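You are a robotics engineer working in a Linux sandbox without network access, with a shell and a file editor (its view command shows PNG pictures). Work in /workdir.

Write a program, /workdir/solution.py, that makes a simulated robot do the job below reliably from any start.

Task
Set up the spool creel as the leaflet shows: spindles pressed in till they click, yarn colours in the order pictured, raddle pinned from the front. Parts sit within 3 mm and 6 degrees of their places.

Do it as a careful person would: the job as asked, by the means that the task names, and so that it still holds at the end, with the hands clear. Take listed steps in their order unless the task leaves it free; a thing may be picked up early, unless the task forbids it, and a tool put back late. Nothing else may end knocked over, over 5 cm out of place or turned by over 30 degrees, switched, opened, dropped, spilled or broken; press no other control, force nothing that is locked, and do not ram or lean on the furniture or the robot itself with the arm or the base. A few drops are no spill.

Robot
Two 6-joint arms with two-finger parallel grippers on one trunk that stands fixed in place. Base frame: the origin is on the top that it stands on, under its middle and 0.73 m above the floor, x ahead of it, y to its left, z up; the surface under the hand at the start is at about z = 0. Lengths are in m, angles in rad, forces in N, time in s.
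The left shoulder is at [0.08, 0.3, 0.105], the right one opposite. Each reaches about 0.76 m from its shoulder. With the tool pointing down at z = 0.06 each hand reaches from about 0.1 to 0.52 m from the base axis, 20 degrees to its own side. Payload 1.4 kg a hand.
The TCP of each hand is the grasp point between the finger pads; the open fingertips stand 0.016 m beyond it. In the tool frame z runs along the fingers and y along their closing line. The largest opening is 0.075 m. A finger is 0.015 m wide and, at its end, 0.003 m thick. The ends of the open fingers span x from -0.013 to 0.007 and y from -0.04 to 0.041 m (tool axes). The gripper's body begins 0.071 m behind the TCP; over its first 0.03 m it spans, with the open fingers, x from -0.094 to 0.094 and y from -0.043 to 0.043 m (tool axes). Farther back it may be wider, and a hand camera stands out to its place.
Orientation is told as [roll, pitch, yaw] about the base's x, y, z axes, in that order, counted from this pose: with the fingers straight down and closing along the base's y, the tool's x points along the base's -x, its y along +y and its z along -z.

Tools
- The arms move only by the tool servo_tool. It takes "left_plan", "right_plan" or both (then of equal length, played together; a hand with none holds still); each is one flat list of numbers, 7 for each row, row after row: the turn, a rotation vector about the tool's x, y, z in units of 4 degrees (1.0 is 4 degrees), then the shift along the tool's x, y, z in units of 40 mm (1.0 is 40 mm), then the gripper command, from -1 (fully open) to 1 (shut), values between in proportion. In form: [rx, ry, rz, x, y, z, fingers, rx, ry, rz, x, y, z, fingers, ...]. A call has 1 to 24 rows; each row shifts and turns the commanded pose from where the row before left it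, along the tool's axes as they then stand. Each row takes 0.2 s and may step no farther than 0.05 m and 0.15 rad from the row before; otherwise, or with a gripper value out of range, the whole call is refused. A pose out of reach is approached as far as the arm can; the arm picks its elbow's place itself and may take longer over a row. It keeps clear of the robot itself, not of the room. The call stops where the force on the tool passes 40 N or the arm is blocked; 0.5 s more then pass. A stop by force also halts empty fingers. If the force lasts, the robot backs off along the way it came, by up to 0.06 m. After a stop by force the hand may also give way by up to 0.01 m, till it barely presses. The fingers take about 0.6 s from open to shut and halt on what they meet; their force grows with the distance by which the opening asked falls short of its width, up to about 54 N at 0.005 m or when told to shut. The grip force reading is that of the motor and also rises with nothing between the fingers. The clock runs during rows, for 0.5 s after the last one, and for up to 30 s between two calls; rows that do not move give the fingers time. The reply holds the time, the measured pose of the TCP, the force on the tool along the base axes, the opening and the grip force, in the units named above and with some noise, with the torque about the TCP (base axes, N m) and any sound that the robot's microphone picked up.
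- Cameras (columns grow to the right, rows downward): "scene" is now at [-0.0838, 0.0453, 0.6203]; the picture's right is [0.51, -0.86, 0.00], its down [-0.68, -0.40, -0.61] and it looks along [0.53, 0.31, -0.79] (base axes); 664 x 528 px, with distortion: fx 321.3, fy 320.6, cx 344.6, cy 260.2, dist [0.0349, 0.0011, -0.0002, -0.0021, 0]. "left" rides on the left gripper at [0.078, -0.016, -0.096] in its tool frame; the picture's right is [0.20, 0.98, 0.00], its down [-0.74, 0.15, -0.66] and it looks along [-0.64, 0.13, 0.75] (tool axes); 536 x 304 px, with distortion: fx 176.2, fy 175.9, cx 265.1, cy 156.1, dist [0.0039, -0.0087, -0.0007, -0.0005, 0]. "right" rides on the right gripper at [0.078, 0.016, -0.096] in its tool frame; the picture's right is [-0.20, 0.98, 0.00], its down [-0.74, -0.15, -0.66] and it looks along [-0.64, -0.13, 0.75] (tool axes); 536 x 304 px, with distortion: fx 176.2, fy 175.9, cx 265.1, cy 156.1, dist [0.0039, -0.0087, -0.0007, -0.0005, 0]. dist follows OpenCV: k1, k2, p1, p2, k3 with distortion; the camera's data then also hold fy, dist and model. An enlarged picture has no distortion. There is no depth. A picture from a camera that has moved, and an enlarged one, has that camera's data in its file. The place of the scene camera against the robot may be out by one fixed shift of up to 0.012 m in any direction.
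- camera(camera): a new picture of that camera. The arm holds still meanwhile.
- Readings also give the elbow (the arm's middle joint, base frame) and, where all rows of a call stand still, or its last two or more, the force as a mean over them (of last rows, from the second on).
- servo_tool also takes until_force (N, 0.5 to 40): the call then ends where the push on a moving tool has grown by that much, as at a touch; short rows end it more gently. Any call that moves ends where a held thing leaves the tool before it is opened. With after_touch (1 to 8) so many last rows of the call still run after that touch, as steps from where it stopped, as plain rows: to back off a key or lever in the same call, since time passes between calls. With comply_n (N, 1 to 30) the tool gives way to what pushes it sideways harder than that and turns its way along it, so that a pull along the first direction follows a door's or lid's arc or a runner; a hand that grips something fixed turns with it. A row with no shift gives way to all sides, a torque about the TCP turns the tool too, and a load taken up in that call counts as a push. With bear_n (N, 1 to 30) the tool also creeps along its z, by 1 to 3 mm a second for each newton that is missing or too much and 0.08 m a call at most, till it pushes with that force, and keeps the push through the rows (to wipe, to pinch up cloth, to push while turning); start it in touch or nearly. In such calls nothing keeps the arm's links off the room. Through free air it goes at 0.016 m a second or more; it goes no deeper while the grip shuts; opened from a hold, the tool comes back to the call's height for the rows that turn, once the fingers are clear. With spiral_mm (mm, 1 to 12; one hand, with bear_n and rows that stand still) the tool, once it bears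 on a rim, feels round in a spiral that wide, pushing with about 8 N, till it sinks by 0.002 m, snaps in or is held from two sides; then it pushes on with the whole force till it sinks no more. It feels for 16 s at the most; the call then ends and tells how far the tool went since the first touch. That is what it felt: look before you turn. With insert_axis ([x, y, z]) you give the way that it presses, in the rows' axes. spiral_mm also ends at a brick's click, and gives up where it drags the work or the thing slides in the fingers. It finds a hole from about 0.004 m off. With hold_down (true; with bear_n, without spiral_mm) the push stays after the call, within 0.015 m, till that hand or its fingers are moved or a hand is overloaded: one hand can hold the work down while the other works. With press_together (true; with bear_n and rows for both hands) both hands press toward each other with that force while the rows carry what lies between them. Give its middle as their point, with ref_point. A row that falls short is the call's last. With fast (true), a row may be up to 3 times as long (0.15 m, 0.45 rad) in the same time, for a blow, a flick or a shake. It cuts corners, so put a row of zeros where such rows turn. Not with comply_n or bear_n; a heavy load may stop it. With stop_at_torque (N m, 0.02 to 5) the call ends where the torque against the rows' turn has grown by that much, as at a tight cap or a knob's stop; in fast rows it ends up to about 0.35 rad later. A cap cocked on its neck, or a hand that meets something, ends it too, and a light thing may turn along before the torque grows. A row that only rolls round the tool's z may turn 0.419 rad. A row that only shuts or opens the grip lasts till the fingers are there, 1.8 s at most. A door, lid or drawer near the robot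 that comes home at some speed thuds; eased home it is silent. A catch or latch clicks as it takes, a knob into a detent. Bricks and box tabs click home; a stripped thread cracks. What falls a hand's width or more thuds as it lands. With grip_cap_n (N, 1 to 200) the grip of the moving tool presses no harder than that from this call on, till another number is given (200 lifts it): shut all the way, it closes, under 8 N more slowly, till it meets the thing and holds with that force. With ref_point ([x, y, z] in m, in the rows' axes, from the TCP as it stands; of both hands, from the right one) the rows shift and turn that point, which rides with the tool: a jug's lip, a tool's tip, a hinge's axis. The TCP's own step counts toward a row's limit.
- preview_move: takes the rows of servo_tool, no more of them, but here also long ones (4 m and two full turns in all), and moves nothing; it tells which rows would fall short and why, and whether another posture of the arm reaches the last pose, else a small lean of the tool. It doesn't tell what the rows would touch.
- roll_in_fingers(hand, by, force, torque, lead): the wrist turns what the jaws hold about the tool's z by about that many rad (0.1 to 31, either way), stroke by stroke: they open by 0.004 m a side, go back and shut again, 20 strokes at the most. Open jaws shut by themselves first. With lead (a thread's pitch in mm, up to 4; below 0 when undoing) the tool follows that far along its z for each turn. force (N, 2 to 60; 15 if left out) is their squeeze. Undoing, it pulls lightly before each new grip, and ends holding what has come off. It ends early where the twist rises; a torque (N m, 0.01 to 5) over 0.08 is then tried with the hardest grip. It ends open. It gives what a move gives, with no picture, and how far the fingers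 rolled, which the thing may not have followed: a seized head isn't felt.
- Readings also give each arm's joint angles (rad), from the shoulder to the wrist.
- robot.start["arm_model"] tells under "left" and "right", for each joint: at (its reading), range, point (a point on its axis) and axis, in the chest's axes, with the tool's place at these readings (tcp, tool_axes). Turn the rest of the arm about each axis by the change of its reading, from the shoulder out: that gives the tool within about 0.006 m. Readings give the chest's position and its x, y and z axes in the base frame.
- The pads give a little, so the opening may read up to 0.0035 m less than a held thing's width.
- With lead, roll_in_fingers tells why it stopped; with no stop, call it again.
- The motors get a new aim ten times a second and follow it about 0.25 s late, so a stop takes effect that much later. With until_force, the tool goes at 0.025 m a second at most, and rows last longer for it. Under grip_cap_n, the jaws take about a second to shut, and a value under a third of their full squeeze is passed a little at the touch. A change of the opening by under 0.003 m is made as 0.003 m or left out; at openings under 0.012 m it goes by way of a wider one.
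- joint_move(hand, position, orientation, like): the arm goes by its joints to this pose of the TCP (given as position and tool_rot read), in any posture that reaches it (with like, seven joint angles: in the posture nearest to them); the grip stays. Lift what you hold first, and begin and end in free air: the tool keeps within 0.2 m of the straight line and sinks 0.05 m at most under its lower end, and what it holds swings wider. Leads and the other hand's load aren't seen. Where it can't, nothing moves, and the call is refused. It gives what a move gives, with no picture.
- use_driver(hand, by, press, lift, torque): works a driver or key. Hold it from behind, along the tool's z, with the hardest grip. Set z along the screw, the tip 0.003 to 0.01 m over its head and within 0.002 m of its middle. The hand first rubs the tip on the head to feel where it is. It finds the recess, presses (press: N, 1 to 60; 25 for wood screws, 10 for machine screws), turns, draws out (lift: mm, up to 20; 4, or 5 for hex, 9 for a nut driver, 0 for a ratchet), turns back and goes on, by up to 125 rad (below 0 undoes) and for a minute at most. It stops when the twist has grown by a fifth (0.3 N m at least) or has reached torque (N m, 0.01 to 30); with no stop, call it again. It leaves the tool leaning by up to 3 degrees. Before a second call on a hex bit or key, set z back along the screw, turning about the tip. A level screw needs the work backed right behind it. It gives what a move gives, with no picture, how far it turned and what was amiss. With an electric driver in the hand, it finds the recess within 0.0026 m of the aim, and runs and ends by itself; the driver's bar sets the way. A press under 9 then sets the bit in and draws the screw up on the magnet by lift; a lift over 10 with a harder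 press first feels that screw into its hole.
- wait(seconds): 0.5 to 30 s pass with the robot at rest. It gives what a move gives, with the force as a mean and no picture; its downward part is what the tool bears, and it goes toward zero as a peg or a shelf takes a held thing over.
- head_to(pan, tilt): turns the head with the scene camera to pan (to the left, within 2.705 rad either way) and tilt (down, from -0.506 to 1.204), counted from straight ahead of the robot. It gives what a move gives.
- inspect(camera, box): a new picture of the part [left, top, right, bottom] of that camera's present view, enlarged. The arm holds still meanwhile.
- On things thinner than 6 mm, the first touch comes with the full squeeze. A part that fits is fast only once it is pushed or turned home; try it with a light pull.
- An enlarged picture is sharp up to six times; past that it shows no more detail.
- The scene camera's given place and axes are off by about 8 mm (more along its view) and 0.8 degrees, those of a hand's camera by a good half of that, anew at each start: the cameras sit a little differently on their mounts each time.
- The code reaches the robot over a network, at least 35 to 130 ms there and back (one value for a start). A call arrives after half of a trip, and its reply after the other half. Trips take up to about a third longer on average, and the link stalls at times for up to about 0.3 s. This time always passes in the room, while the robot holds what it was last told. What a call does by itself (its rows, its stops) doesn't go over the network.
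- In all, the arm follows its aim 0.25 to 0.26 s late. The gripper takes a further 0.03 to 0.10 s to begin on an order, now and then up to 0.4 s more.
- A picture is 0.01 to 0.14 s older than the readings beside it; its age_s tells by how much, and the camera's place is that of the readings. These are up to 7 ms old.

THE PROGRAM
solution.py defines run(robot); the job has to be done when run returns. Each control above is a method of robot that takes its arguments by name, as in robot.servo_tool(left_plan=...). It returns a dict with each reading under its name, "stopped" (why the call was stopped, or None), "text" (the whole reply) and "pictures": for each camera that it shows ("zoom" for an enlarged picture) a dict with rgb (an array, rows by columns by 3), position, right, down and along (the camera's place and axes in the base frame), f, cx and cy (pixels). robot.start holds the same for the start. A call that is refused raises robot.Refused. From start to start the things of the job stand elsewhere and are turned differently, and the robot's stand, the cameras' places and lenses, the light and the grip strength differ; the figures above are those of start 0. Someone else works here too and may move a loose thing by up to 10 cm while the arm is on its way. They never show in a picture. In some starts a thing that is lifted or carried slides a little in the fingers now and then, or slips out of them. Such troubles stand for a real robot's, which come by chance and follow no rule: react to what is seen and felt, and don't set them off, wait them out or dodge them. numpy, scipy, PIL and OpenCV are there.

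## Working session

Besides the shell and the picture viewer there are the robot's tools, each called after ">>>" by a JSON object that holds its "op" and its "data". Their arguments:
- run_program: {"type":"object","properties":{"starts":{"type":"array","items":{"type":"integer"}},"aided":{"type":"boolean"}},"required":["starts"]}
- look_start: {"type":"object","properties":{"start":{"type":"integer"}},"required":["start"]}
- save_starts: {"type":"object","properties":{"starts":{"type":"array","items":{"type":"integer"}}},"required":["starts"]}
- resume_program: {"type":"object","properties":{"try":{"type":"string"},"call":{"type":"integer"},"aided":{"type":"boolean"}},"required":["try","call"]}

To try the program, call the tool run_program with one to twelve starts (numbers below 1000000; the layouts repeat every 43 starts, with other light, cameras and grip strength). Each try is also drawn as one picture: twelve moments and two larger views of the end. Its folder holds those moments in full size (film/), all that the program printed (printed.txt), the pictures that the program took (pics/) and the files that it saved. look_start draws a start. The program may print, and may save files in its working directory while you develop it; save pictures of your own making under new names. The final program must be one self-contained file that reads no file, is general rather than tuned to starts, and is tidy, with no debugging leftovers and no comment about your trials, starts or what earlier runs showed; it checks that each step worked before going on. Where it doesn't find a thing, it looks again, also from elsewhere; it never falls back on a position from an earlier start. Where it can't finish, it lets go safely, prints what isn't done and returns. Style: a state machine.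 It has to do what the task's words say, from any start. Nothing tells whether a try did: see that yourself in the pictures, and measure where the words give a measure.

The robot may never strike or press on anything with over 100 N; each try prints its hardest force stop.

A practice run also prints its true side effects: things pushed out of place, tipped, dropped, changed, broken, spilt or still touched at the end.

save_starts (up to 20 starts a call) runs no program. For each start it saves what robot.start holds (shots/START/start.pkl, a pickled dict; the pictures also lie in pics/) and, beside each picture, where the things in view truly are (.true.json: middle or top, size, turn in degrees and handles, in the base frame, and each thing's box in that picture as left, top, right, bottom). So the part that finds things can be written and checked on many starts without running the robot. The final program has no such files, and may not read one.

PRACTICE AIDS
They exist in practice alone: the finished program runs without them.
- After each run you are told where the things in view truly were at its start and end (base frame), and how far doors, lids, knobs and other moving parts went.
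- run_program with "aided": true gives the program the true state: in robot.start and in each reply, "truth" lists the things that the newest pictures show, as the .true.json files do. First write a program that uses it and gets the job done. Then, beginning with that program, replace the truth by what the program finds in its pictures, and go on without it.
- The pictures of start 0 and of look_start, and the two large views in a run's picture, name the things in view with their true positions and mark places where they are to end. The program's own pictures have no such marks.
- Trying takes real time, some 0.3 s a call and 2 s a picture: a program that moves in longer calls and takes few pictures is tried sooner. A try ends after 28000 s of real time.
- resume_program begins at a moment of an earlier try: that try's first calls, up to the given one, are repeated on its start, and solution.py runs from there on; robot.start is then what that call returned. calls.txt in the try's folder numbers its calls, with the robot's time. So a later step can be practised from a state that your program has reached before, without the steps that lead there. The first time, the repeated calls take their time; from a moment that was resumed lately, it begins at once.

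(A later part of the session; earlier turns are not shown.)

View /workdir/runs/040_start0/film.png

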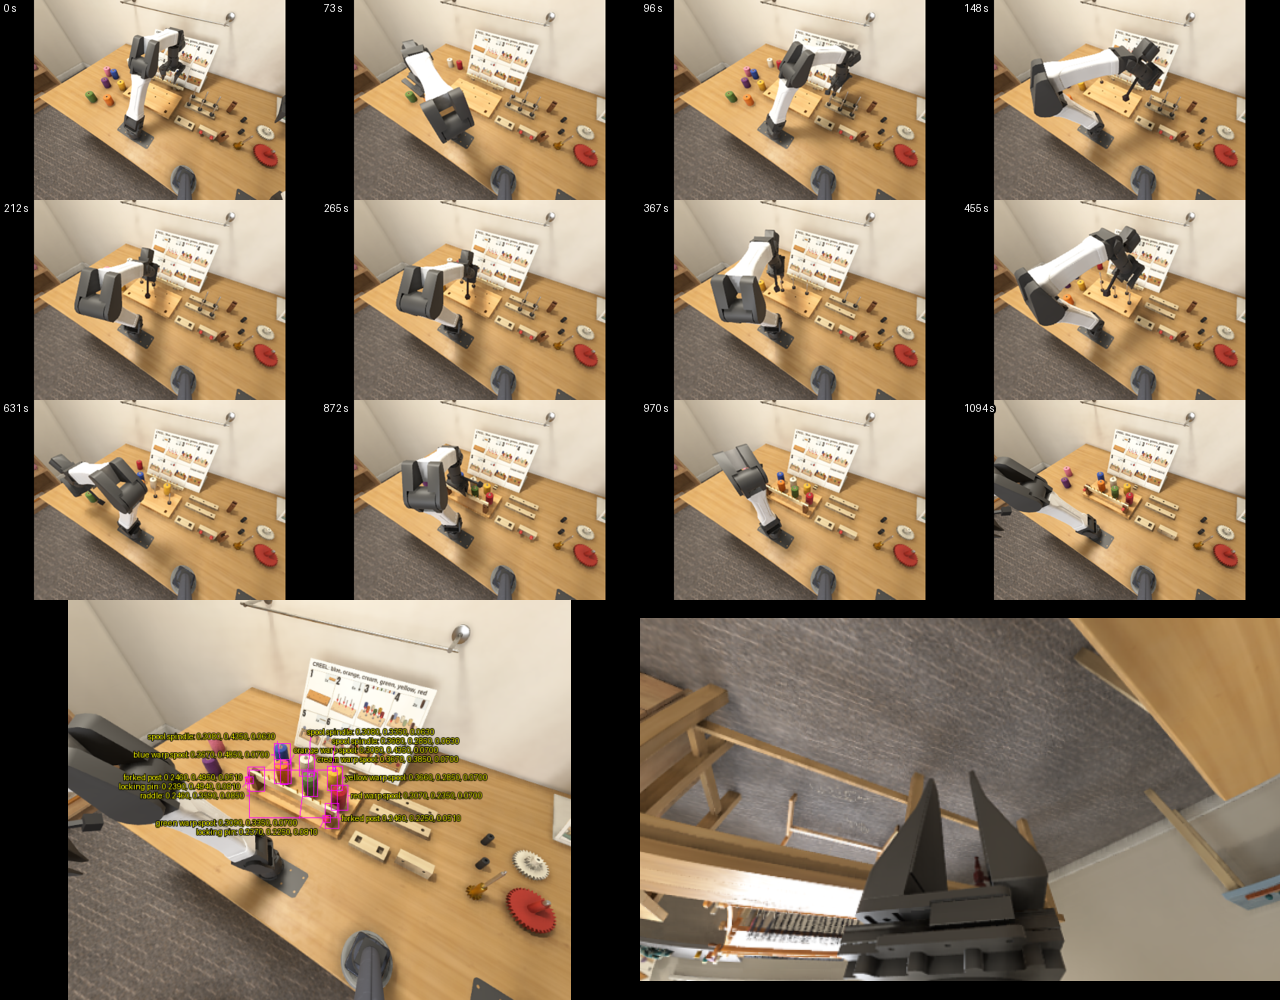

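```bash
cd /workdir; cat lg.sh; ./lg.sh 040 "SETBACK|CHOOSE|RES|FINAL|CHECK|push|grip off|STATE (look|search|recov|survey|check)" 170
```

```text
#!/bin/bash
# lg.sh RUN pattern
p=$1; [ "$1" = - ] && p=""; d=$(ls -d /workdir/runs/$p* | tail -1)
grep -E "$2" $d/out.txt | cut -c1-${3:-170}
[0 0s] STATE survey cpu 1
[18 21s] STATE look_round cpu 46
[32 73s] STATE look_round cpu 49
[38 78s] STATE look_round cpu 49
[38 78s] STATE look_round cpu 49
[38 78s] CHOOSE spindle 1 left tilt 15 w8 at [ 0.  0. 58.] cost 1.2 
[55 96s] grip off [-0.23 -0.2   0.23  1.21 -7.81 -0.34] w 6.7
[68 113s] RES spindle 0 above 0.4 OUT
[78 124s] RES spindle 1 above 0.5 OUT
[85 131s] RES spindle 2 above -5.0 IN
[87 134s] push 14 [ 0.39  0.31 -0.5 ] [ 0.8  0.  10.6]
[88 136s] push 22 [-0.14  0.22 -1.66] [-3.5 -2.1 14.6]
[89 137s] push 29 [-1.62 -0.58 -2.79] [ 1.3  0.7 19.9]
[94 141s] FINAL spindle [ 0.54  0.05 -0.71] [-0.27  0.03 -0.04]
[94 141s] CHOOSE spindle 3 left tilt 45 w8 at [ 0.  0. 58.] cost 1.2 
[110 157s] grip off [ 0.34  0.04  0.3  -0.38 -3.9   0.38] w 7.0
[123 173s] RES spindle 0 above -1.2 OUT
[137 186s] RES spindle 1 above 0.4 OUT
[153 200s] RES spindle 2 above -3.2 IN
[155 203s] push 14 [ 0.86  1.11 -1.29] [-0.7 -1.1  9.9]
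[156 205s] push 22 [-1.81  1.05 -4.1 ] [-0.8 -0.9 14.3]
[157 206s] push 29 [-3.35  0.67 -5.44] [-0.1  0.3 11.7]
[158 207s] push 34 [-6.36  1.27 -9.25] [-2.  -0.3 18.5]
[161 209s] SETBACK insert the spindle doesn't go home
[161 209s] STATE recover cpu 54
[181 225s] RES spindle 0 above -3.5 IN
[183 228s] push 14 [ 0.75  0.35 -1.42] [ 0.   0.4 11.4]
[184 230s] push 22 [-2.08  1.09 -5.46] [-2.8 -0.6 12. ]
[185 231s] push 29 [-3.67  1.22 -7.13] [-3.2 -0.1 20.7]
[186 232s] push 34 [-5.9   2.31 -9.76] [-1.  -0.2 19.5]
[189 234s] SETBACK insert the spindle doesn't go home
[189 234s] STATE recover cpu 55
[204 247s] RES spindle 0 above -5.4 IN
[206 250s] push 14 [ 0.25  0.2  -3.16] [-4.7  0.1 15.6]
[207 251s] push 22 [-2.06  0.59 -6.08] [-2.7  1.  15.7]
[208 253s] push 29 [-3.56  1.35 -7.38] [-3.4 -0.2 19.4]
[209 254s] push 34 [-5.77  2.48 -9.49] [-3.7 -0.8 18.6]
[212 255s] SETBACK insert the spindle doesn't go home
[212 255s] STATE recover cpu 56
[216 259s] SETBACK set_down there is no place to put the spindle down
[216 259s] STATE recover cpu 56
[230 270s] RES spindle 0 above -3.3 IN
[232 273s] push 14 [ 1.09  0.68 -1.87] [-5.5 -1.5 12.4]
[233 275s] push 22 [-1.9   1.16 -6.37] [-5.4 -1.  19.5]
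[234 276s] push 29 [-3.52  2.04 -7.75] [-4.2 -2.7 19.7]
[235 277s] push 34 [ -6.24   1.13 -10.13] [-3.1 -0.2 19.9]
[240 282s] FINAL spindle [ 2.38  0.28 -1.1 ] [ 0.29 -0.52 -0.51]
[240 282s] CHOOSE spindle 5 left tilt 45 w8 at [ 0.  0. 58.] cost 1.2 
[258 297s] grip off [-0.09 -0.08  0.32  0.83 -6.48 -0.83] w 7.0
[271 313s] RES spindle 0 above -4.8 IN
[273 316s] push 14 [-1.22  0.31 -2.01] [-5.4 -0.1 10.6]
[278 320s] FINAL spindle [ 1.35  0.18 -0.56] [ 0.16 -0.56 -0.23]
[278 320s] CHOOSE spindle 2 left tilt 30 w8 at [ 0.  0. 58.] cost 1.2 
[293 335s] grip off [-0.15 -0.12  0.33  0.47 -7.98 -0.27] w 7.0
[306 354s] RES spindle 0 above -4.8 IN
[308 356s] push 14 [-0.13  0.76 -0.37] [ 0.   1.1 10.6]
[309 358s] push 22 [-1.74  0.63 -2.02] [-2.7 -0.2 15.5]
[310 359s] push 29 [-3.71  0.79 -3.84] [-2.   1.5 17. ]
[311 360s] push 34 [-4.99  1.22 -5.51] [-1.9  0.9 15.3]
[316 365s] FINAL spindle [ 0.89 -0.17 -0.26] [ 0.47 -0.91  0.44]
[316 365s] CHOOSE spindle 4 left tilt 30 w8 at [ 0.  0. 58.] cost 1.2 
[338 385s] grip off [-0.06 -0.18  0.29  0.76 -6.26 -0.45] w 7.0
[356 405s] RES spindle 0 above -4.6 IN
[358 407s] push 14 [-0.79  0.01 -0.8 ] [-2.3 -1.3 15.5]
[359 409s] push 22 [-2.27 -0.2  -3.19] [-2.  -0.4 16.3]
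[360 410s] push 29 [-4.27  0.65 -4.65] [-1.5  0.9 17.4]
[365 414s] FINAL spindle [ 0.88  0.07 -0.51] [ 0.2  -0.33 -0.62]
[365 414s] CHOOSE spindle 6 left tilt 30 w8 at [ 0.  0. 58.] cost 1.2 
[386 432s] grip off [-0.34 -0.14  0.29  0.52 -8.6  -0.3 ] w 7.0
[396 444s] RES spindle 0 above -5.1 IN
[398 447s] push 14 [-0.61 -0.11 -0.56] [ 0.3  0.6 13.9]
[399 448s] push 22 [-2.17  0.39 -2.9 ] [-0.5 -0.9 17.2]
[404 453s] FINAL spindle [ 1.04  0.39 -0.56] [-0.01 -0.46  0.61]
[404 453s] CHOOSE blue spool left tilt 45 w44 at [ 0.  0. 52.] cost 2.4 
[421 472s] grip off [ 0.23 -0.08  0.19  0.99 -2.38 -1.01] w 42.9
[433 488s] RES spool 0 above -7.1 IN
[435 493s] push 3 [-0.41  0.52  0.  ] [2.2 0.4 6.7]
[442 498s] FINAL blue spool [ 0.41 -0.39  0.6 ] [ 0.51 -0.67 -0.12]
[442 498s] CHOOSE cream spool left tilt 45 w44 at [ 0.  0. 52.] cost 1.9 
[458 513s] grip off [ 0.81 -0.17  0.44  2.96 -3.95 -2.95] w 43.2
[476 532s] RES spool 0 above -6.8 IN
[478 538s] push 3 [-0.37 -0.66 -0.11] [1.7 0.8 5.4]
[485 542s] FINAL cream spool [0.49 0.46 0.39] [ 0.45 -0.64  0.33]
[485 542s] CHOOSE yellow spool left tilt 30 w44 at [ 0.  0. 40.] cost 1.6 
[501 558s] grip off [-0.11  0.21 -0.02  0.84 -2.01 -0.46] w 42.9
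[513 573s] RES spool 0 above -5.1 IN
[515 578s] push 3 [ 0.09 -0.54 -0.09] [4.1 0.4 4.3]
[522 583s] FINAL yellow spool [ 0.63 -0.34 -0.26] [ 0.44  0.21 -0.32]
[522 583s] CHOOSE orange spool left tilt 30 w44 at [ 0.  0. 40.] cost 1.6 
[539 600s] grip off [-0.09  0.16  0.02  0.59 -2.64 -0.27] w 43.2
[551 615s] RES spool 0 above -7.3 IN
[553 620s] push 3 [ 1.74  0.76 -0.51] [-4.4 -1.9  3.1]
[560 625s] FINAL orange spool [1.52 0.15 0.34] [ 0.6  -0.11  0.2 ]
[560 625s] CHOOSE green spool left tilt 45 w44 at [ 0.  0. 40.] cost 1.6 
[576 641s] grip off [-0.34  0.05  0.11  1.33 -6.96 -1.29] w 43.2
[589 659s] RES spool 0 above -6.5 IN
[591 664s] push 3 [ 0.21  0.25 -0.4 ] [-4.1  0.1 -0.1]
[598 669s] FINAL green spool [0.69 0.14 0.08] [-0.06  0.06  0.19]
[598 669s] CHOOSE red spool left tilt 30 w44 at [ 0.  0. 40.] cost 1.6 
[613 685s] grip off [ -0.54   0.05   0.24  -0.65 -14.01   0.37] w 42.9
[631 705s] RES spool 0 above -6.1 IN
[633 711s] push 3 [-0.59 -0.22  0.82] [3.5 0.1 5. ]
[640 716s] FINAL red spool [0.38 0.4  0.09] [-0.25  0.06  0.64]
[640 716s] CHOOSE left post left tilt 30 w24 at [ 0.  0. 48.] cost 1.8 
[663 737s] grip off [-1.56 -0.27 -0.93  4.43  7.52 -2.9 ] w 23.5
[676 758s] RES post 0 above -5.5 IN
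[678 761s] push 12 [-3.05  0.18 -0.56] [-1.9 -3.4  8.9]
[685 766s] FINAL post [-1.16 -0.5   0.61] [ 0.04  0.28 -0.35]
[685 766s] CHOOSE right post left tilt 30 w30 at [ 0.  0. 75.] cost 3.2 
[702 786s] grip off [ 0.53  0.33 -0.43 -3.74 10.28  0.38] w 29.7
[718 810s] RES post 0 above -6.7 IN
[720 812s] push 12 [-0.28 -0.87 -0.  ] [2.  0.2 8.7]
[727 817s] FINAL post [-0.37  0.09  0.38] [-0.37 -0.06 -0.91]
[727 817s] CHOOSE raddle left tilt -0 w10 at [ 0.  0. 20.] cost 2.5 
[747 838s] grip off [ 0.14  0.22  0.02 -3.57  3.36  2.34] w 9.700000000000001
[759 854s] RES raddle 0 above -2.4 OUT
[766 862s] RES raddle 1 above 0.6 OUT
[776 872s] RES raddle 2 above -5.6 IN
[783 880s] RES raddle 0 above -4.0 IN
[785 883s] push 8 [-1.83  0.1   2.59 -3.27  0.11  1.03] [-2.1 -0.5 12.4]
[788 884s] SETBACK insert the raddle doesn't go home
[788 884s] STATE recover cpu 84
[803 898s] RES raddle 0 above -5.4 IN
[809 905s] RES raddle 0 above -5.0 IN
[811 907s] push 8 [-1.2   0.66  1.75 -1.39  0.67 -0.85] [2.9 1.2 7.6]
[818 912s] FINAL raddle [ 0.59  1.59  1.47  0.05  1.6  -0.61] [ 0.44 -0.42 -0.12]
[818 912s] CHOOSE left pin left tilt 80 w16 at [ 0.  0. 51.] cost 6.4 
[836 936s] grip off [-0.04  0.16  0.04 -0.01 -1.5   0.2 ] w 14.6
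[852 968s] RES pin 0 above -3.5 IN
[854 972s] push 4 [0.15 0.37 0.18] [0.1 4.9 2.3]
[855 973s] push 8 [-1.76  0.82 -3.23] [-5.8  2.5  1.6]
[862 978s] FINAL pin [-0.27 -0.58  2.98] [-0.34 -0.14 -0.65]
[862 978s] CHOOSE right pin right tilt 90 w16 at [ 0.  0. 51.] cost 5.8 
[885 1016s] grip off [ 0.85  0.09  0.57 -0.04 -6.6   5.14] w 14.3
[902 1036s] RES pin 0 above -0.1 OUT
[909 1044s] RES pin 1 above -1.9 OUT
[919 1055s] RES pin 2 above -1.2 OUT
[928 1065s] RES pin 3 above -5.5 IN
[930 1068s] push 4 [-3.38  1.05 -5.81] [-3.2 -6.3  0.3]
[931 1070s] push 8 [-4.75  1.56 -8.31] [-5.7  3.6  1.3]
[938 1075s] FINAL pin [-2.28  1.4   0.52] [ 0.22  0.15 -0.26]
[938 1075s] STATE check_all cpu 96
[944 1094s] CHECK {'spindle 1': (0.76, 0.1), 'spindle 3': (0.7, 0.1), 'spindle 5': (0.75, 0.1), 'spindle 2': (0.8, 0.1), 'spindle 4': (0.74, 0.1), 'spindle 6': (0.67, 0.1
```

```bash
cd /workdir; awk -F'[][ ]' '$2>=110 && $2<=162' runs/040_start0/out.txt | cut -c1-230; ls -la --time-style=full-iso runs/040_start0/ck0038.pkl runs/040_start0/out.txt
```

```text
[110 157s]    pic 24 l f152 r8 spindle 0.76/92 base 0.87/77 leaflet 0.35/260 block 0.62/4 rack 0.71/175 rack 0.74/220 rests 0.71/58 | [-0.3  0.  -0.5  0.1  0.1  0. ] [ 0.5  0.   0.1 -0.  -0.2  0. ]
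[110 157s] grip off [ 0.34  0.04  0.3  -0.38 -3.9   0.38] w 7.0
[110 157s] STATE carry cpu 53
[110 157s]    sweep l [-0.55 -0.26  0.79  0.18  0.03 -0.04] -> [-0.54 -0.3   0.61  0.39  0.03 -0.03]
[111 160s]    sweep l [-0.54 -0.3   0.61  0.39  0.03 -0.03] -> [ 0.29 -0.42  0.65  0.49  0.    0.  ]
[112 163s]    sweep l [ 0.28 -0.42  0.65  0.5   0.    0.01] -> [ 0.29 -0.41  0.83  0.28  0.    0.  ]
[113 164s] STATE insert cpu 53
[115 164s]    pic 25 l f152 r8 spindle 0.79/92 base 0.85/138 | [ 0.3 -0.2  0.1 -0.  -0.1  0. ] [ 0.   0.2 -0.  -0.1 -0.5  0.1]
[115 164s]    at [-1.42 -1.93 29.1 ] [-0.1  -0.29 -0.08] F [0.  1.5 3.7]
[117 166s]    l 2 rows {'comply_n': 30} err [-1.67 -0.97 -2.16] [ 2  1 -5 -3 -4  8] F [-3.  -1.6 -2.7] w 7.0 g 53.8  
[118 167s]    l 2 rows {'comply_n': 30} err [-0.97  0.19 -1.7 ] [-3 -2 -1 -3  0  7] F [4.9 0.  0.4] w 7.0 g 54.1  
[120 167s]    pic 26 l f152 r8 spindle 0.82/92 base 0.81/130 | [ 0.1 -0.5  0.1  0.  -0.  -0.2] [ 0.1  0.   0.   0.  -0.4 -0. ]
[120 167s]    at [ 0.21 -0.7  16.81] [-0.23 -0.86 -0.01] F [4.9 0.  0.4]
[121 173s]    l 24 rows {'comply_n': 30} err [0.56 0.12 2.75] [ 2  6  3 -2 -5  8] F [-3.8 -1.   9.9] w 7.0 g 53.9  
[123 173s]    pic 27 l f152 r8 spindle 0.81/92 base 0.81/127 | [ 0.3  0.3  0.7  0.1 -0.2  0.1] [ 0.   0.   0.   0.  -0.1 -0. ]
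[123 173s]    at [ 3.46  0.9  12.83] [-0.04 -1.93  0.36] F [-3.8 -1.   9.9]
[123 173s] RES spindle 0 above -1.2 OUT
[125 175s]    l 2 rows {'comply_n': 30} err [1.15 0.62 1.01] [-1  4 -5 13 -3 11] F [-4.7 -0.4 -2.5] w 7.0 g 53.8  
[126 176s]    l 2 rows {'comply_n': 30} err [1.08 0.6  0.84] [-1  3 -4 11 -2  9] F [-3.  -1.9 -3.5] w 7.0 g 53.3  
[128 176s]    pic 28 l f152 r8 spindle 0.81/92 base 0.82/129 | [-0.4  0.  -0.4 -0.   0.1  0.1] [ 0.   0.   0.   0.  -0.1 -0. ]
[128 176s]    at [-0.82  0.71 15.95] [-0.16  0.03  0.33] F [-3.  -1.9 -3.5]
[129 177s]    l 2 rows {'comply_n': 30} err [1.36 1.07 1.74] [-2 -1  4  3 -2  8] F [-4.8 -0.8 -3.6] w 7.0 g 54.0  
[130 178s]    l 2 rows {'comply_n': 30} err [ 0.19  0.48 -0.08] [-1  1 -3  5 -3  9] F [-4.9 -1.3 -3.8] w 7.0 g 53.8  
[131 179s]    l 2 rows {'comply_n': 30} err [ 1.15  0.44 -0.3 ] [ 1 -5  2  4 -5  9] F [ 1.6  0.4 -2.7] w 7.0 g 54.0  
[132 180s]    l 2 rows {'comply_n': 30} err [1.42 0.12 1.5 ] [ 2 -1  3  3 -5  9] F [4.4 1.9 1. ] w 7.0 g 54.2  
[134 180s]    pic 29 l f152 r8 spindle 0.82/92 base 0.83/133 | [ 0.2 -0.3 -0.1 -0.  -0.  -0. ] [-0. -0.  0. -0. -0.  0.]
[134 180s]    at [ 0.22 -0.79 17.79] [-0.11  0.06  0.13] F [4.4 1.9 1. ]
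[135 186s]    l 24 rows {'comply_n': 30} err [0.92 0.01 4.34] [ 2  8  7 -6 -4 10] F [-2.  -1.8 11.7] w 7.0 g 53.4  
[137 186s]    pic 30 l f152 r8 spindle 0.83/92 base 0.83/130 | [ 0.4 -0.2  0.6  0.1 -0.2 -0.2] [-0.  -0.  -0.  -0.   0.1  0. ]
[137 186s]    at [ 3.9  -1.69 14.37] [-0.09 -0.96 -0.06] F [-2.  -1.8 11.7]
[137 186s] RES spindle 1 above 0.4 OUT
[139 188s]    l 2 rows {'comply_n': 30} err [1.9  0.07 3.12] [ 2  9 -4 15 -3 10] F [-0.7 -0.3  0.9] w 7.0 g 54.1  
[140 189s]    l 2 rows {'comply_n': 30} err [ 1.38 -0.34  1.55] [ 3  4 -3 10 -3 10] F [-2.1 -1.2  0.5] w 7.0 g 54.2  
[141 190s]    l 2 rows {'comply_n': 30} err [0.58 0.62 0.6 ] [-1  2 -2  7 -3  9] F [ 0.1 -1.2 -0.3] w 7.0 g 53.7  
[142 191s]    l 2 rows {'comply_n': 30} err [ 0.13 -0.12  0.19] [ 2  4 -6  8 -5 10] F [-2.9 -1.1 -3.6] w 7.0 g 54.3  
[144 191s]    pic 31 l f152 r8 spindle 0.81/92 base 0.82/130 | [-0.4  0.2 -0.5 -0.1  0.1  0.2] [-0.   0.  -0.   0.   0.1 -0. ]
[144 191s]    at [-1.33  0.12 15.81] [-0.12  0.27  0.29] F [-2.9 -1.1 -3.6]
[145 192s]    l 2 rows {'comply_n': 30} err [0.66 0.62 0.24] [ 0  0 -3  8 -4  8] F [-4.  -1.2 -3.6] w 7.0 g 53.8  
[146 193s]    l 2 rows {'comply_n': 30} err [0.05 1.19 0.07] [-4  1 -2  5  0  7] F [4.7 1.3 1.1] w 7.0 g 53.5  
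[147 194s]    l 2 rows {'comply_n': 30} err [-0.56  0.18  0.33] [ 0  6 -5  4 -4 10] F [-4.6 -1.4 -2.1] w 7.0 g 53.9  
[148 195s]    l 2 rows {'comply_n': 30} err [-0.78  0.67  0.24] [-2  6 -6  4 -4  9] F [-3.6 -1.  -1.7] w 7.0 g 54.3  
[150 195s]    pic 32 l f152 r8 spindle 0.80/92 base 0.84/129 | [ 0.1 -0.   0.1  0.  -0.1 -0. ] [ 0.   0.  -0.   0.  -0.1 -0. ]
[150 195s]    at [-0.59  0.22 16.9 ] [-0.17  0.17  0.32] F [-3.6 -1.  -1.7]
[151 200s]    l 24 rows {'comply_n': 30} err [0.87 0.68 1.7 ] [ 1  0  5 -1 -6  6] F [ 2.7 -1.   1.9] w 7.0 g 54.2  
[153 200s]    pic 33 l f152 r8 spindle 0.78/90 base 0.76/128 | [ 0.2 -0.3  0.   0.  -0.1 -0.1] [-0. -0.  0. -0.  0.  0.]
[153 200s]    at [ 2.39  0.33 10.83] [ 0.06 -0.41  0.15] F [ 2.7 -1.   1.9]
[153 200s] RES spindle 2 above -3.2 IN
[155 203s] push 14 [ 0.86  1.11 -1.29] [-0.7 -1.1  9.9]
[156 205s] push 22 [-1.81  1.05 -4.1 ] [-0.8 -0.9 14.3]
[157 206s] push 29 [-3.35  0.67 -5.44] [-0.1  0.3 11.7]
[158 207s] push 34 [-6.36  1.27 -9.25] [-2.  -0.3 18.5]
[161 209s]    pic 34 l f152 r8 spindle 0.77/85 base 0.90/118 | [-0.1  0.6 -0.   0.   0.   0.4] [-0.1  0.  -0.  -0.   0.1  0. ]
[161 209s]    at [2.73 0.4  1.6 ] [ 0.16 -0.61  0.27] F [-4.6 -0.2 -3. ]
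[161 209s] SETBACK insert the spindle doesn't go home
[161 209s] STATE recover cpu 54
-rw-r--r-- 1 agent agent 4438067 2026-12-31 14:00:35.097495327 +0000 runs/040_start0/ck0038.pkl
-rw-r--r-- 1 agent agent   89803 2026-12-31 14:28:51.908028954 +0000 runs/040_start0/out.txt
```

```bash
cd /workdir; cat sh.py; python3 sh.py 040 1 1.0 32 33 34
```

```text
import sys,glob,cv2,numpy as np
from tools import sheet
# sh.py RUN cols scale n1 n2 ...   (fit pictures)
d=sorted(glob.glob(f'/workdir/runs/{sys.argv[1]}*'))[-1] if sys.argv[1]!='-' else sorted(glob.glob('/workdir/runs/*'))[-1]
sheet([cv2.imread(f'{d}/fit{int(k):03d}.jpg')[:,:,::-1] for k in sys.argv[4:]],int(sys.argv[2]),'/workdir/view/a.png',float(sys.argv[3]))
```

View /workdir/view/a.png

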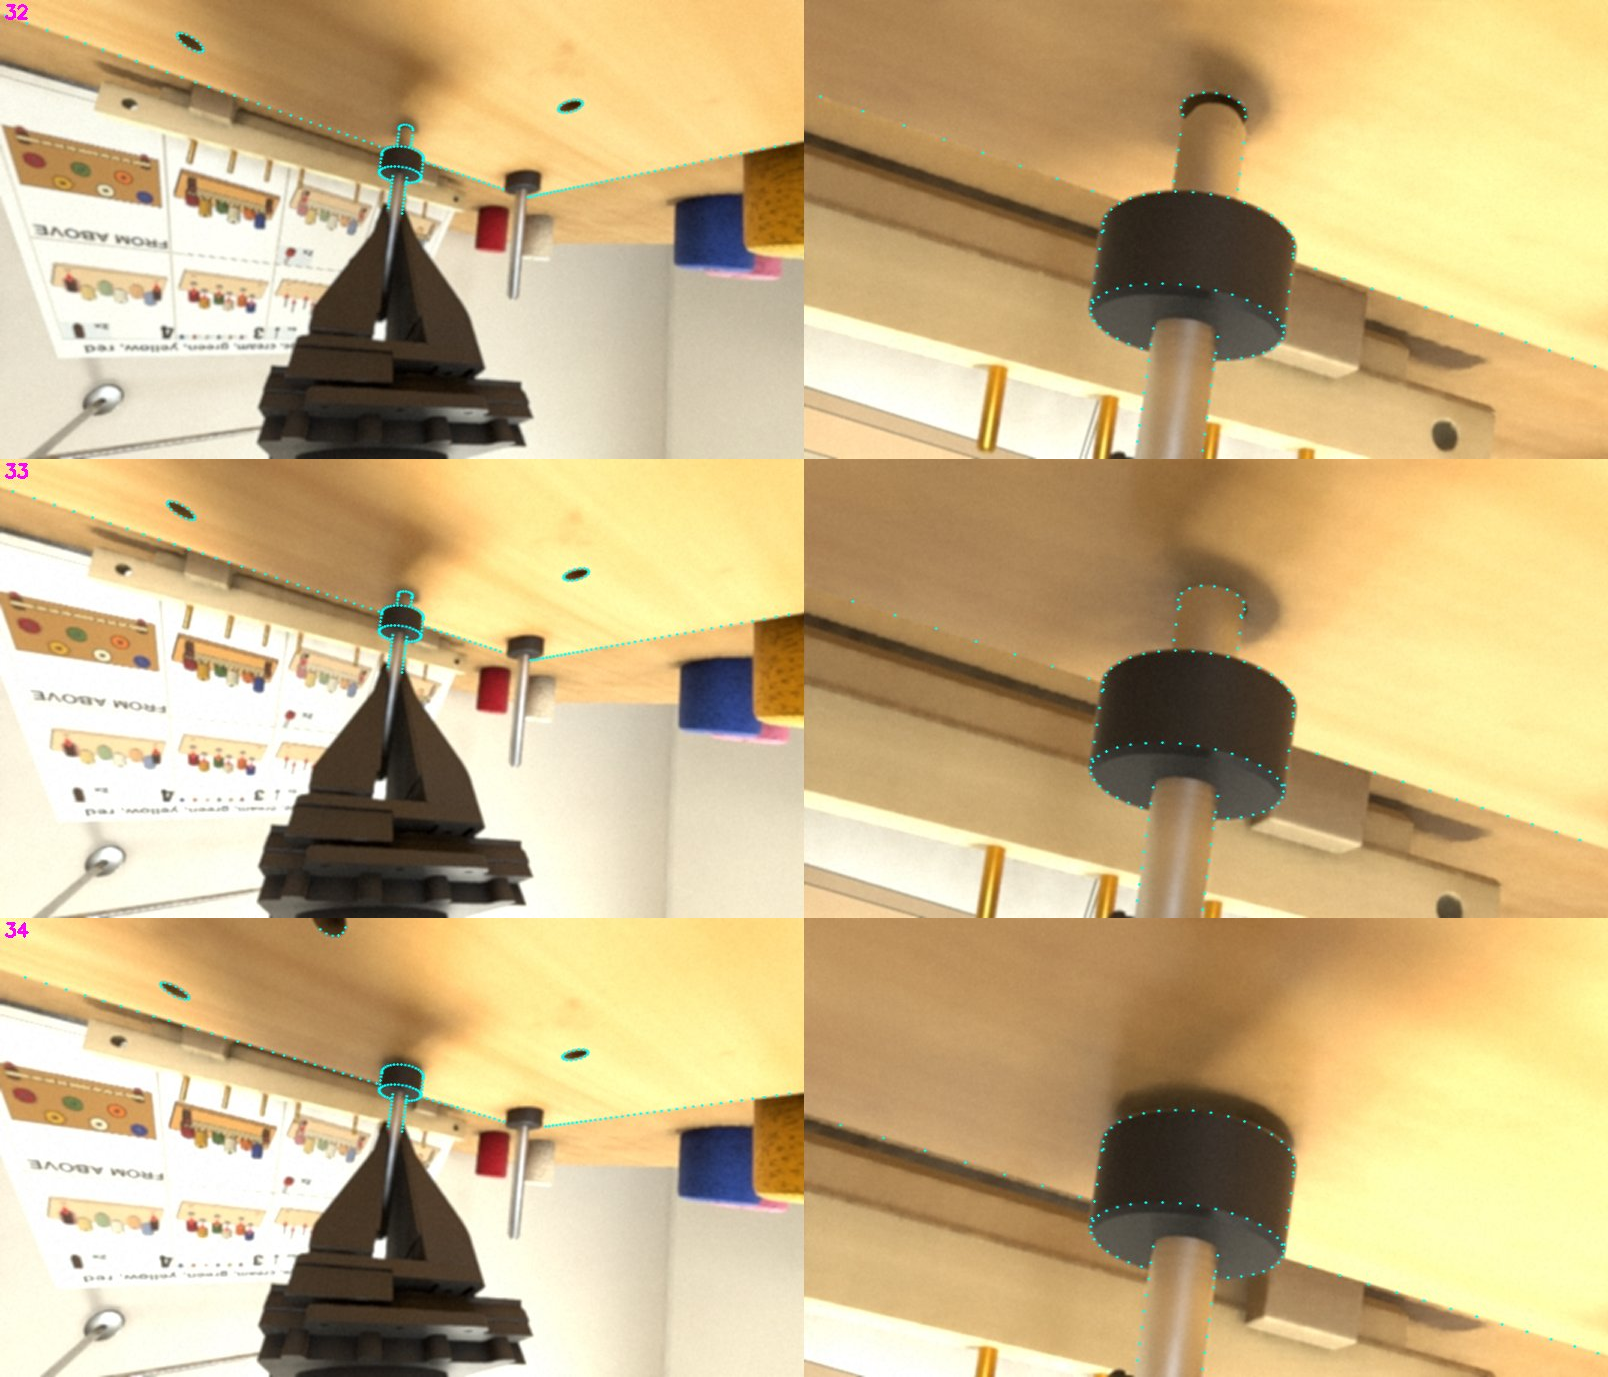

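```bash
cd /workdir; ls -la --time-style=full-iso runs/039_start*/mosaic.pkl | cut -c30-; cd runs/040_start0; ls | grep -v -E "fit|ck" ; du -sh .; ls pics | wc -l; cut -d' ' -f2- calls.txt | head -5; awk '{print $2}' calls.txt | sort | uniq -c; ls -la --time-style=full-iso ck* | awk '{print $7,$9}' | head -20; df -h /workdir | tail -1
```

```text
564 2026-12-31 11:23:03.363621484 +0000 runs/039_start15/mosaic.pkl
564 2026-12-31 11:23:03.775621499 +0000 runs/039_start2/mosaic.pkl
564 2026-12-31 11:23:13.159621842 +0000 runs/039_start32/mosaic.pkl
564 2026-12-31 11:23:12.583621821 +0000 runs/039_start36/mosaic.pkl
564 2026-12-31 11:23:03.363621484 +0000 runs/039_start5/mosaic.pkl
564 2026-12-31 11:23:03.743621498 +0000 runs/039_start7/mosaic.pkl
564 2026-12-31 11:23:11.967621798 +0000 runs/039_start9/mosaic.pkl
calls.txt
film
film.png
out.txt
pics
printed.txt
solution.py
400M	.
872
2.1 s servo_tool
7.5 s servo_tool
8.8 s servo_tool
10.6 s servo_tool
12.8 s servo_tool
      1 10.6
      2 1002.0
      2 1007.9
      1 1008.0
      1 1009.5
      2 1010.5
      1 1010.6
      2 1012.1
      1 1012.2
      1 1013.7
      2 1016.3
      1 1016.4
      1 102.5
      1 1021.6
      1 1024.1
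      2 1024.2
      1 1025.5
      1 1026.5
      1 1027.5
      2 1028.4
      1 1028.5
      1 1029.6
      2 1030.6
      1 1030.7
      2 1036.2
      1 1036.3
      1 1037.6
      1 1038.5
      2 1038.6
      1 104.0
      2 104.1
      2 1044.1
      1 1044.2
      1 1045.5
      1 1046.4
      1 1047.4
      1 1048.3
      2 1049.3
      1 1049.4
      1 105.4
      2 1054.9
      1 1055.0
      1 1056.3
      1 1057.3
      1 1058.2
      3 1059.2
      1 106.3
      3 1064.8
      1 1067.0
      1 1068.3
      1 1069.7
      3 107.3
      2 1071.0
      1 1071.1
      1 1072.7
      1 1074.6
      2 1074.7
      1 1076.6
      1 1081.9
      1 1087.3
      1 1091.8
      2 1093.6
      1 112.9
      2 113.0
      1 114.3
      1 115.2
      1 116.2
      1 117.1
      2 118.1
      1 118.2
      1 12.8
      1 123.6
      2 123.7
      1 125.0
      2 125.9
      1 126.0
      1 131.4
      2 131.5
      1 132.8
      1 134.1
      1 135.5
      1 136.8
      1 138.2
      1 139.5
      1 141.4
      2 141.5
      1 143.6
      1 147.6
      1 149.5
      2 149.6
      1 151.3
      1 152.2
      2 152.3
      2 154.0
      1 154.1
      1 155.7
      1 157.4
      2 157.5
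      1 159.5
      1 162.7
      1 164.2
      2 164.3
      1 165.6
      1 166.5
      1 167.4
      2 167.5
      2 173.0
      1 173.1
      1 174.3
      1 175.2
      2 176.2
      1 176.3
      1 177.3
      1 178.3
      1 179.2
      1 18.1
      2 180.2
      1 180.3
      1 185.7
      2 185.8
      1 187.1
      1 188.0
      1 188.9
      1 189.9
      1 19.5
      3 190.9
      1 192.0
      1 192.9
      1 193.9
      1 194.8
      2 194.9
      1 2.1
      3 200.4
      1 201.9
      1 203.2
      1 204.6
      1 205.9
      1 207.3
      1 208.6
      2 208.7
      1 209.9
      2 21.2
      1 21.3
      1 21.4
      1 21.6
      1 21.7
      1 21.8
      1 21.9
      2 211.9
      1 212.0
      1 213.5
      2 213.6
      1 214.8
      1 215.8
      1 216.7
      2 217.7
      1 217.8
      1 218.8
      3 219.8
      1 22.0
      1 22.1
      1 22.2
      2 225.3
      1 225.4
      1 226.8
      1 228.2
      1 229.5
      1 230.9
      1 232.2
      3 233.6
      1 234.9
      1 236.8
      2 236.9
      1 238.4
      1 238.5
      1 238.6
      1 239.8
      1 240.7
      2 241.7
      1 241.8
      1 247.2
      2 247.3
      1 248.6
      1 249.9
      1 251.2
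      1 252.6
      1 253.9
      2 255.3
      1 255.4
      1 256.6
      2 258.6
      1 258.7
      3 260.1
      2 261.7
      1 261.8
      1 263.0
      1 263.9
      2 264.9
      1 265.0
      1 270.4
      2 270.5
      1 271.9
      1 273.3
      1 274.7
      1 276.0
      1 277.4
      1 278.7
      1 280.1
      1 281.8
      2 281.9
      1 284.4
      3 288.2
      1 289.9
      1 290.8
      2 290.9
      1 292.5
      2 292.6
      1 293.8
      2 293.9
      1 295.5
      2 297.3
      1 297.4
      1 299.2
      1 302.2
      1 304.1
      2 304.2
      1 305.5
      1 306.5
      2 307.4
      1 307.5
      2 313.0
      1 313.1
      1 314.3
      1 315.6
      1 317.0
      1 318.6
      2 320.5
      1 320.6
      1 323.3
      1 326.5
      1 328.2
      2 328.3
      2 330.0
      1 330.1
      2 331.6
      1 331.7
      1 333.2
      1 335.0
      2 335.1
      1 337.4
      1 342.8
      1 344.7
      2 344.8
      1 346.1
      1 347.0
      1 347.9
      2 348.0
      2 353.5
      1 353.6
      1 354.8
      1 356.2
      1 357.5
      1 358.9
      1 360.2
      1 361.6
      1 362.9
      1 364.7
      2 364.8
      1 367.0
      1 371.6
      2 373.1
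      1 373.2
      2 374.8
      1 374.9
      1 376.4
      1 377.4
      1 378.3
      2 378.4
      1 379.5
      1 380.5
      1 381.6
      2 381.7
      1 383.2
      2 385.0
      1 385.1
      1 389.4
      1 391.8
      2 391.9
      1 393.2
      1 394.1
      1 395.1
      1 396.0
      2 396.1
      1 397.2
      1 398.1
      2 399.1
      1 399.2
      1 404.6
      2 404.7
      1 405.9
      1 407.3
      1 408.6
      1 410.0
      1 411.4
      1 412.5
      3 414.3
      1 416.5
      2 420.9
      1 421.0
      1 422.6
      3 423.6
      1 425.1
      1 426.1
      2 427.1
      1 427.2
      1 428.2
      2 429.2
      1 429.3
      1 430.7
      2 432.5
      1 432.6
      1 436.3
      2 436.4
      1 437.7
      1 438.6
      2 438.7
      2 444.2
      1 444.3
      1 445.6
      1 446.9
      1 448.2
      1 449.6
      1 450.9
      2 452.7
      1 452.8
      1 455.3
      1 460.7
      1 462.4
      2 462.5
      1 464.0
      2 465.0
      1 465.1
      1 466.5
      1 467.4
      2 467.5
      1 469.7
      2 471.7
      1 471.8
      1 477.0
      1 478.9
      2 479.0
      1 480.3
      1 481.3
      2 482.2
      1 482.3
      2 487.8
      1 487.9
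      1 491.7
      1 493.1
      1 494.4
      2 494.5
      1 496.0
      1 497.9
      2 498.0
      1 500.2
      1 503.5
      2 503.6
      1 505.3
      1 506.2
      2 506.3
      1 507.7
      2 508.7
      1 508.8
      1 511.4
      1 513.3
      2 513.4
      1 515.3
      1 519.2
      2 519.3
      1 520.6
      1 521.6
      2 522.5
      1 522.6
      1 523.7
      1 524.7
      1 525.7
      2 526.6
      1 526.7
      2 532.2
      1 532.3
      1 536.1
      1 537.5
      3 538.9
      1 540.4
      2 542.4
      1 542.5
      1 544.6
      1 547.5
      2 549.1
      1 549.2
      3 550.8
      1 552.3
      3 553.3
      1 555.6
      1 557.5
      2 557.6
      1 560.3
      1 563.8
      2 563.9
      1 565.2
      1 566.2
      1 567.1
      2 567.2
      1 57.6
      1 572.7
      2 572.8
      1 576.7
      1 578.0
      2 579.4
      1 579.5
      1 581.0
      2 582.9
      1 583.0
      1 585.1
      1 589.2
      2 59.8
      1 59.9
      2 590.8
      1 590.9
      2 592.4
      1 592.5
      1 593.9
      1 594.9
      2 595.9
      1 596.0
      1 598.2
      1 600.1
      2 600.2
      1 602.8
      2 605.6
      1 605.7
      1 607.0
      1 607.9
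      2 609.1
      1 609.2
      2 614.7
      1 614.8
      1 618.6
      1 620.0
      2 621.4
      1 621.5
      1 622.9
      2 624.9
      1 625.0
      1 627.1
      2 63.1
      1 630.9
      2 632.4
      1 632.5
      1 633.9
      2 634.0
      1 635.4
      3 636.4
      1 639.1
      2 641.1
      1 641.2
      1 643.9
      1 648.8
      2 648.9
      1 650.2
      1 651.1
      1 652.1
      1 653.0
      2 653.1
      2 658.6
      1 658.7
      1 662.6
      1 663.9
      2 665.3
      1 665.4
      1 666.9
      1 668.8
      2 668.9
      2 67.4
      1 671.5
      2 676.4
      1 676.5
      2 678.1
      1 678.2
      1 679.6
      3 680.6
      1 682.9
      2 684.8
      1 684.9
      1 687.2
      1 692.3
      2 692.4
      1 693.7
      1 694.7
      2 695.6
      1 695.7
      1 696.8
      1 697.8
      1 698.7
      1 699.6
      2 699.7
      1 7.5
      1 705.2
      1 705.3
      1 705.4
      1 709.3
      1 710.6
      3 712.0
      1 713.5
      2 715.5
      1 715.6
      1 718.1
      3 72.8
      1 72.9
      1 721.9
      2 724.2
      1 724.3
      1 725.9
      1 726.8
      2 726.9
      1 728.4
      1 729.3
      2 73.0
      2 730.3
      1 730.4
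      1 731.4
      1 732.4
      1 733.3
      2 733.4
      1 734.9
      2 737.0
      1 737.1
      1 739.4
      1 744.8
      1 748.1
      2 750.1
      1 750.2
      1 751.4
      2 752.4
      1 752.5
      3 758.0
      1 759.5
      1 760.9
      2 762.2
      1 762.3
      1 763.8
      2 765.5
      1 765.6
      1 768.1
      1 77.6
      2 77.7
      1 77.8
      2 77.9
      1 773.6
      2 776.5
      1 776.6
      1 778.1
      2 778.2
      1 779.7
      1 780.7
      1 781.6
      2 781.7
      1 783.7
      1 785.6
      2 785.7
      1 787.7
      1 790.2
      1 793.8
      1 798.3
      2 799.9
      1 8.8
      1 80.0
      1 800.0
      1 801.3
      1 802.2
      1 803.2
      1 804.1
      2 804.2
      2 809.7
      1 809.8
      1 811.1
      1 812.4
      2 813.8
      1 813.9
      1 815.3
      2 817.1
      1 817.2
      1 823.0
      1 826.4
      3 828.0
      2 829.6
      1 829.7
      1 831.2
      1 832.2
      1 833.1
      2 833.2
      2 834.4
      1 834.5
      1 836.2
      3 838.2
      1 842.5
      2 844.9
      1 845.0
      1 846.2
      1 847.2
      1 848.1
      2 848.2
      1 85.4
      1 853.7
      2 853.8
      1 855.1
      1 856.0
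      2 856.1
      2 861.6
      1 861.7
      1 863.0
      1 864.0
      1 864.9
      1 865.9
      1 866.8
      2 866.9
      1 87.1
      1 872.4
      2 872.5
      1 873.6
      3 874.6
      2 88.7
      1 88.8
      1 880.1
      2 880.2
      1 881.3
      1 882.7
      1 884.0
      2 884.1
      1 885.4
      2 887.6
      1 887.7
      1 889.2
      2 889.3
      1 890.6
      1 891.5
      3 892.5
      1 898.0
      2 898.1
      2 899.2
      1 899.3
      1 90.3
      2 904.8
      1 904.9
      1 905.9
      1 907.3
      1 908.6
      2 908.7
      2 91.3
      1 91.4
      1 910.0
      3 911.8
      1 914.2
      1 919.6
      1 924.9
      1 926.7
      1 928.2
      2 928.3
      2 929.8
      1 929.9
      3 93.0
      1 931.4
      2 932.4
      1 932.5
      1 933.9
      2 936.5
      1 936.6
      1 939.7
      1 94.6
      1 945.1
      1 948.8
      1 954.2
      1 956.9
      2 958.7
      1 958.8
      1 96.3
      2 96.4
      1 960.1
      1 961.1
      2 962.1
      1 962.2
      2 967.7
      1 967.8
      1 970.1
      1 971.5
      1 973.0
      2 974.4
      1 974.5
      1 976.0
      3 978.0
      1 98.3
      1 983.6
      1 989.1
      2 993.7
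      1 993.8
      2 997.4
14:00:35.097495327 ck0038.pkl
14:00:51.720835566 ck0055.pkl
14:01:00.331334413 ck0058.pkl
14:01:48.166987221 ck0094.pkl
14:02:04.804649600 ck0110.pkl
14:02:13.334473591 ck0113.pkl
14:03:22.595051973 ck0161.pkl
14:03:27.885532798 ck0165.pkl
14:03:29.425817946 ck0166.pkl
14:04:00.773218028 ck0189.pkl
14:04:06.126767948 ck0193.pkl
14:04:07.926753651 ck0194.pkl
14:04:34.822742898 ck0212.pkl
14:04:40.070966355 ck0216.pkl
14:04:42.485194471 ck0219.pkl
14:04:44.068267497 ck0220.pkl
14:05:12.304632344 ck0240.pkl
14:05:27.675977630 ck0258.pkl
14:05:34.731977888 ck0261.pkl
14:05:59.063356137 ck0278.pkl
/dev/vda        252G  3.4G   78G   5% /
```

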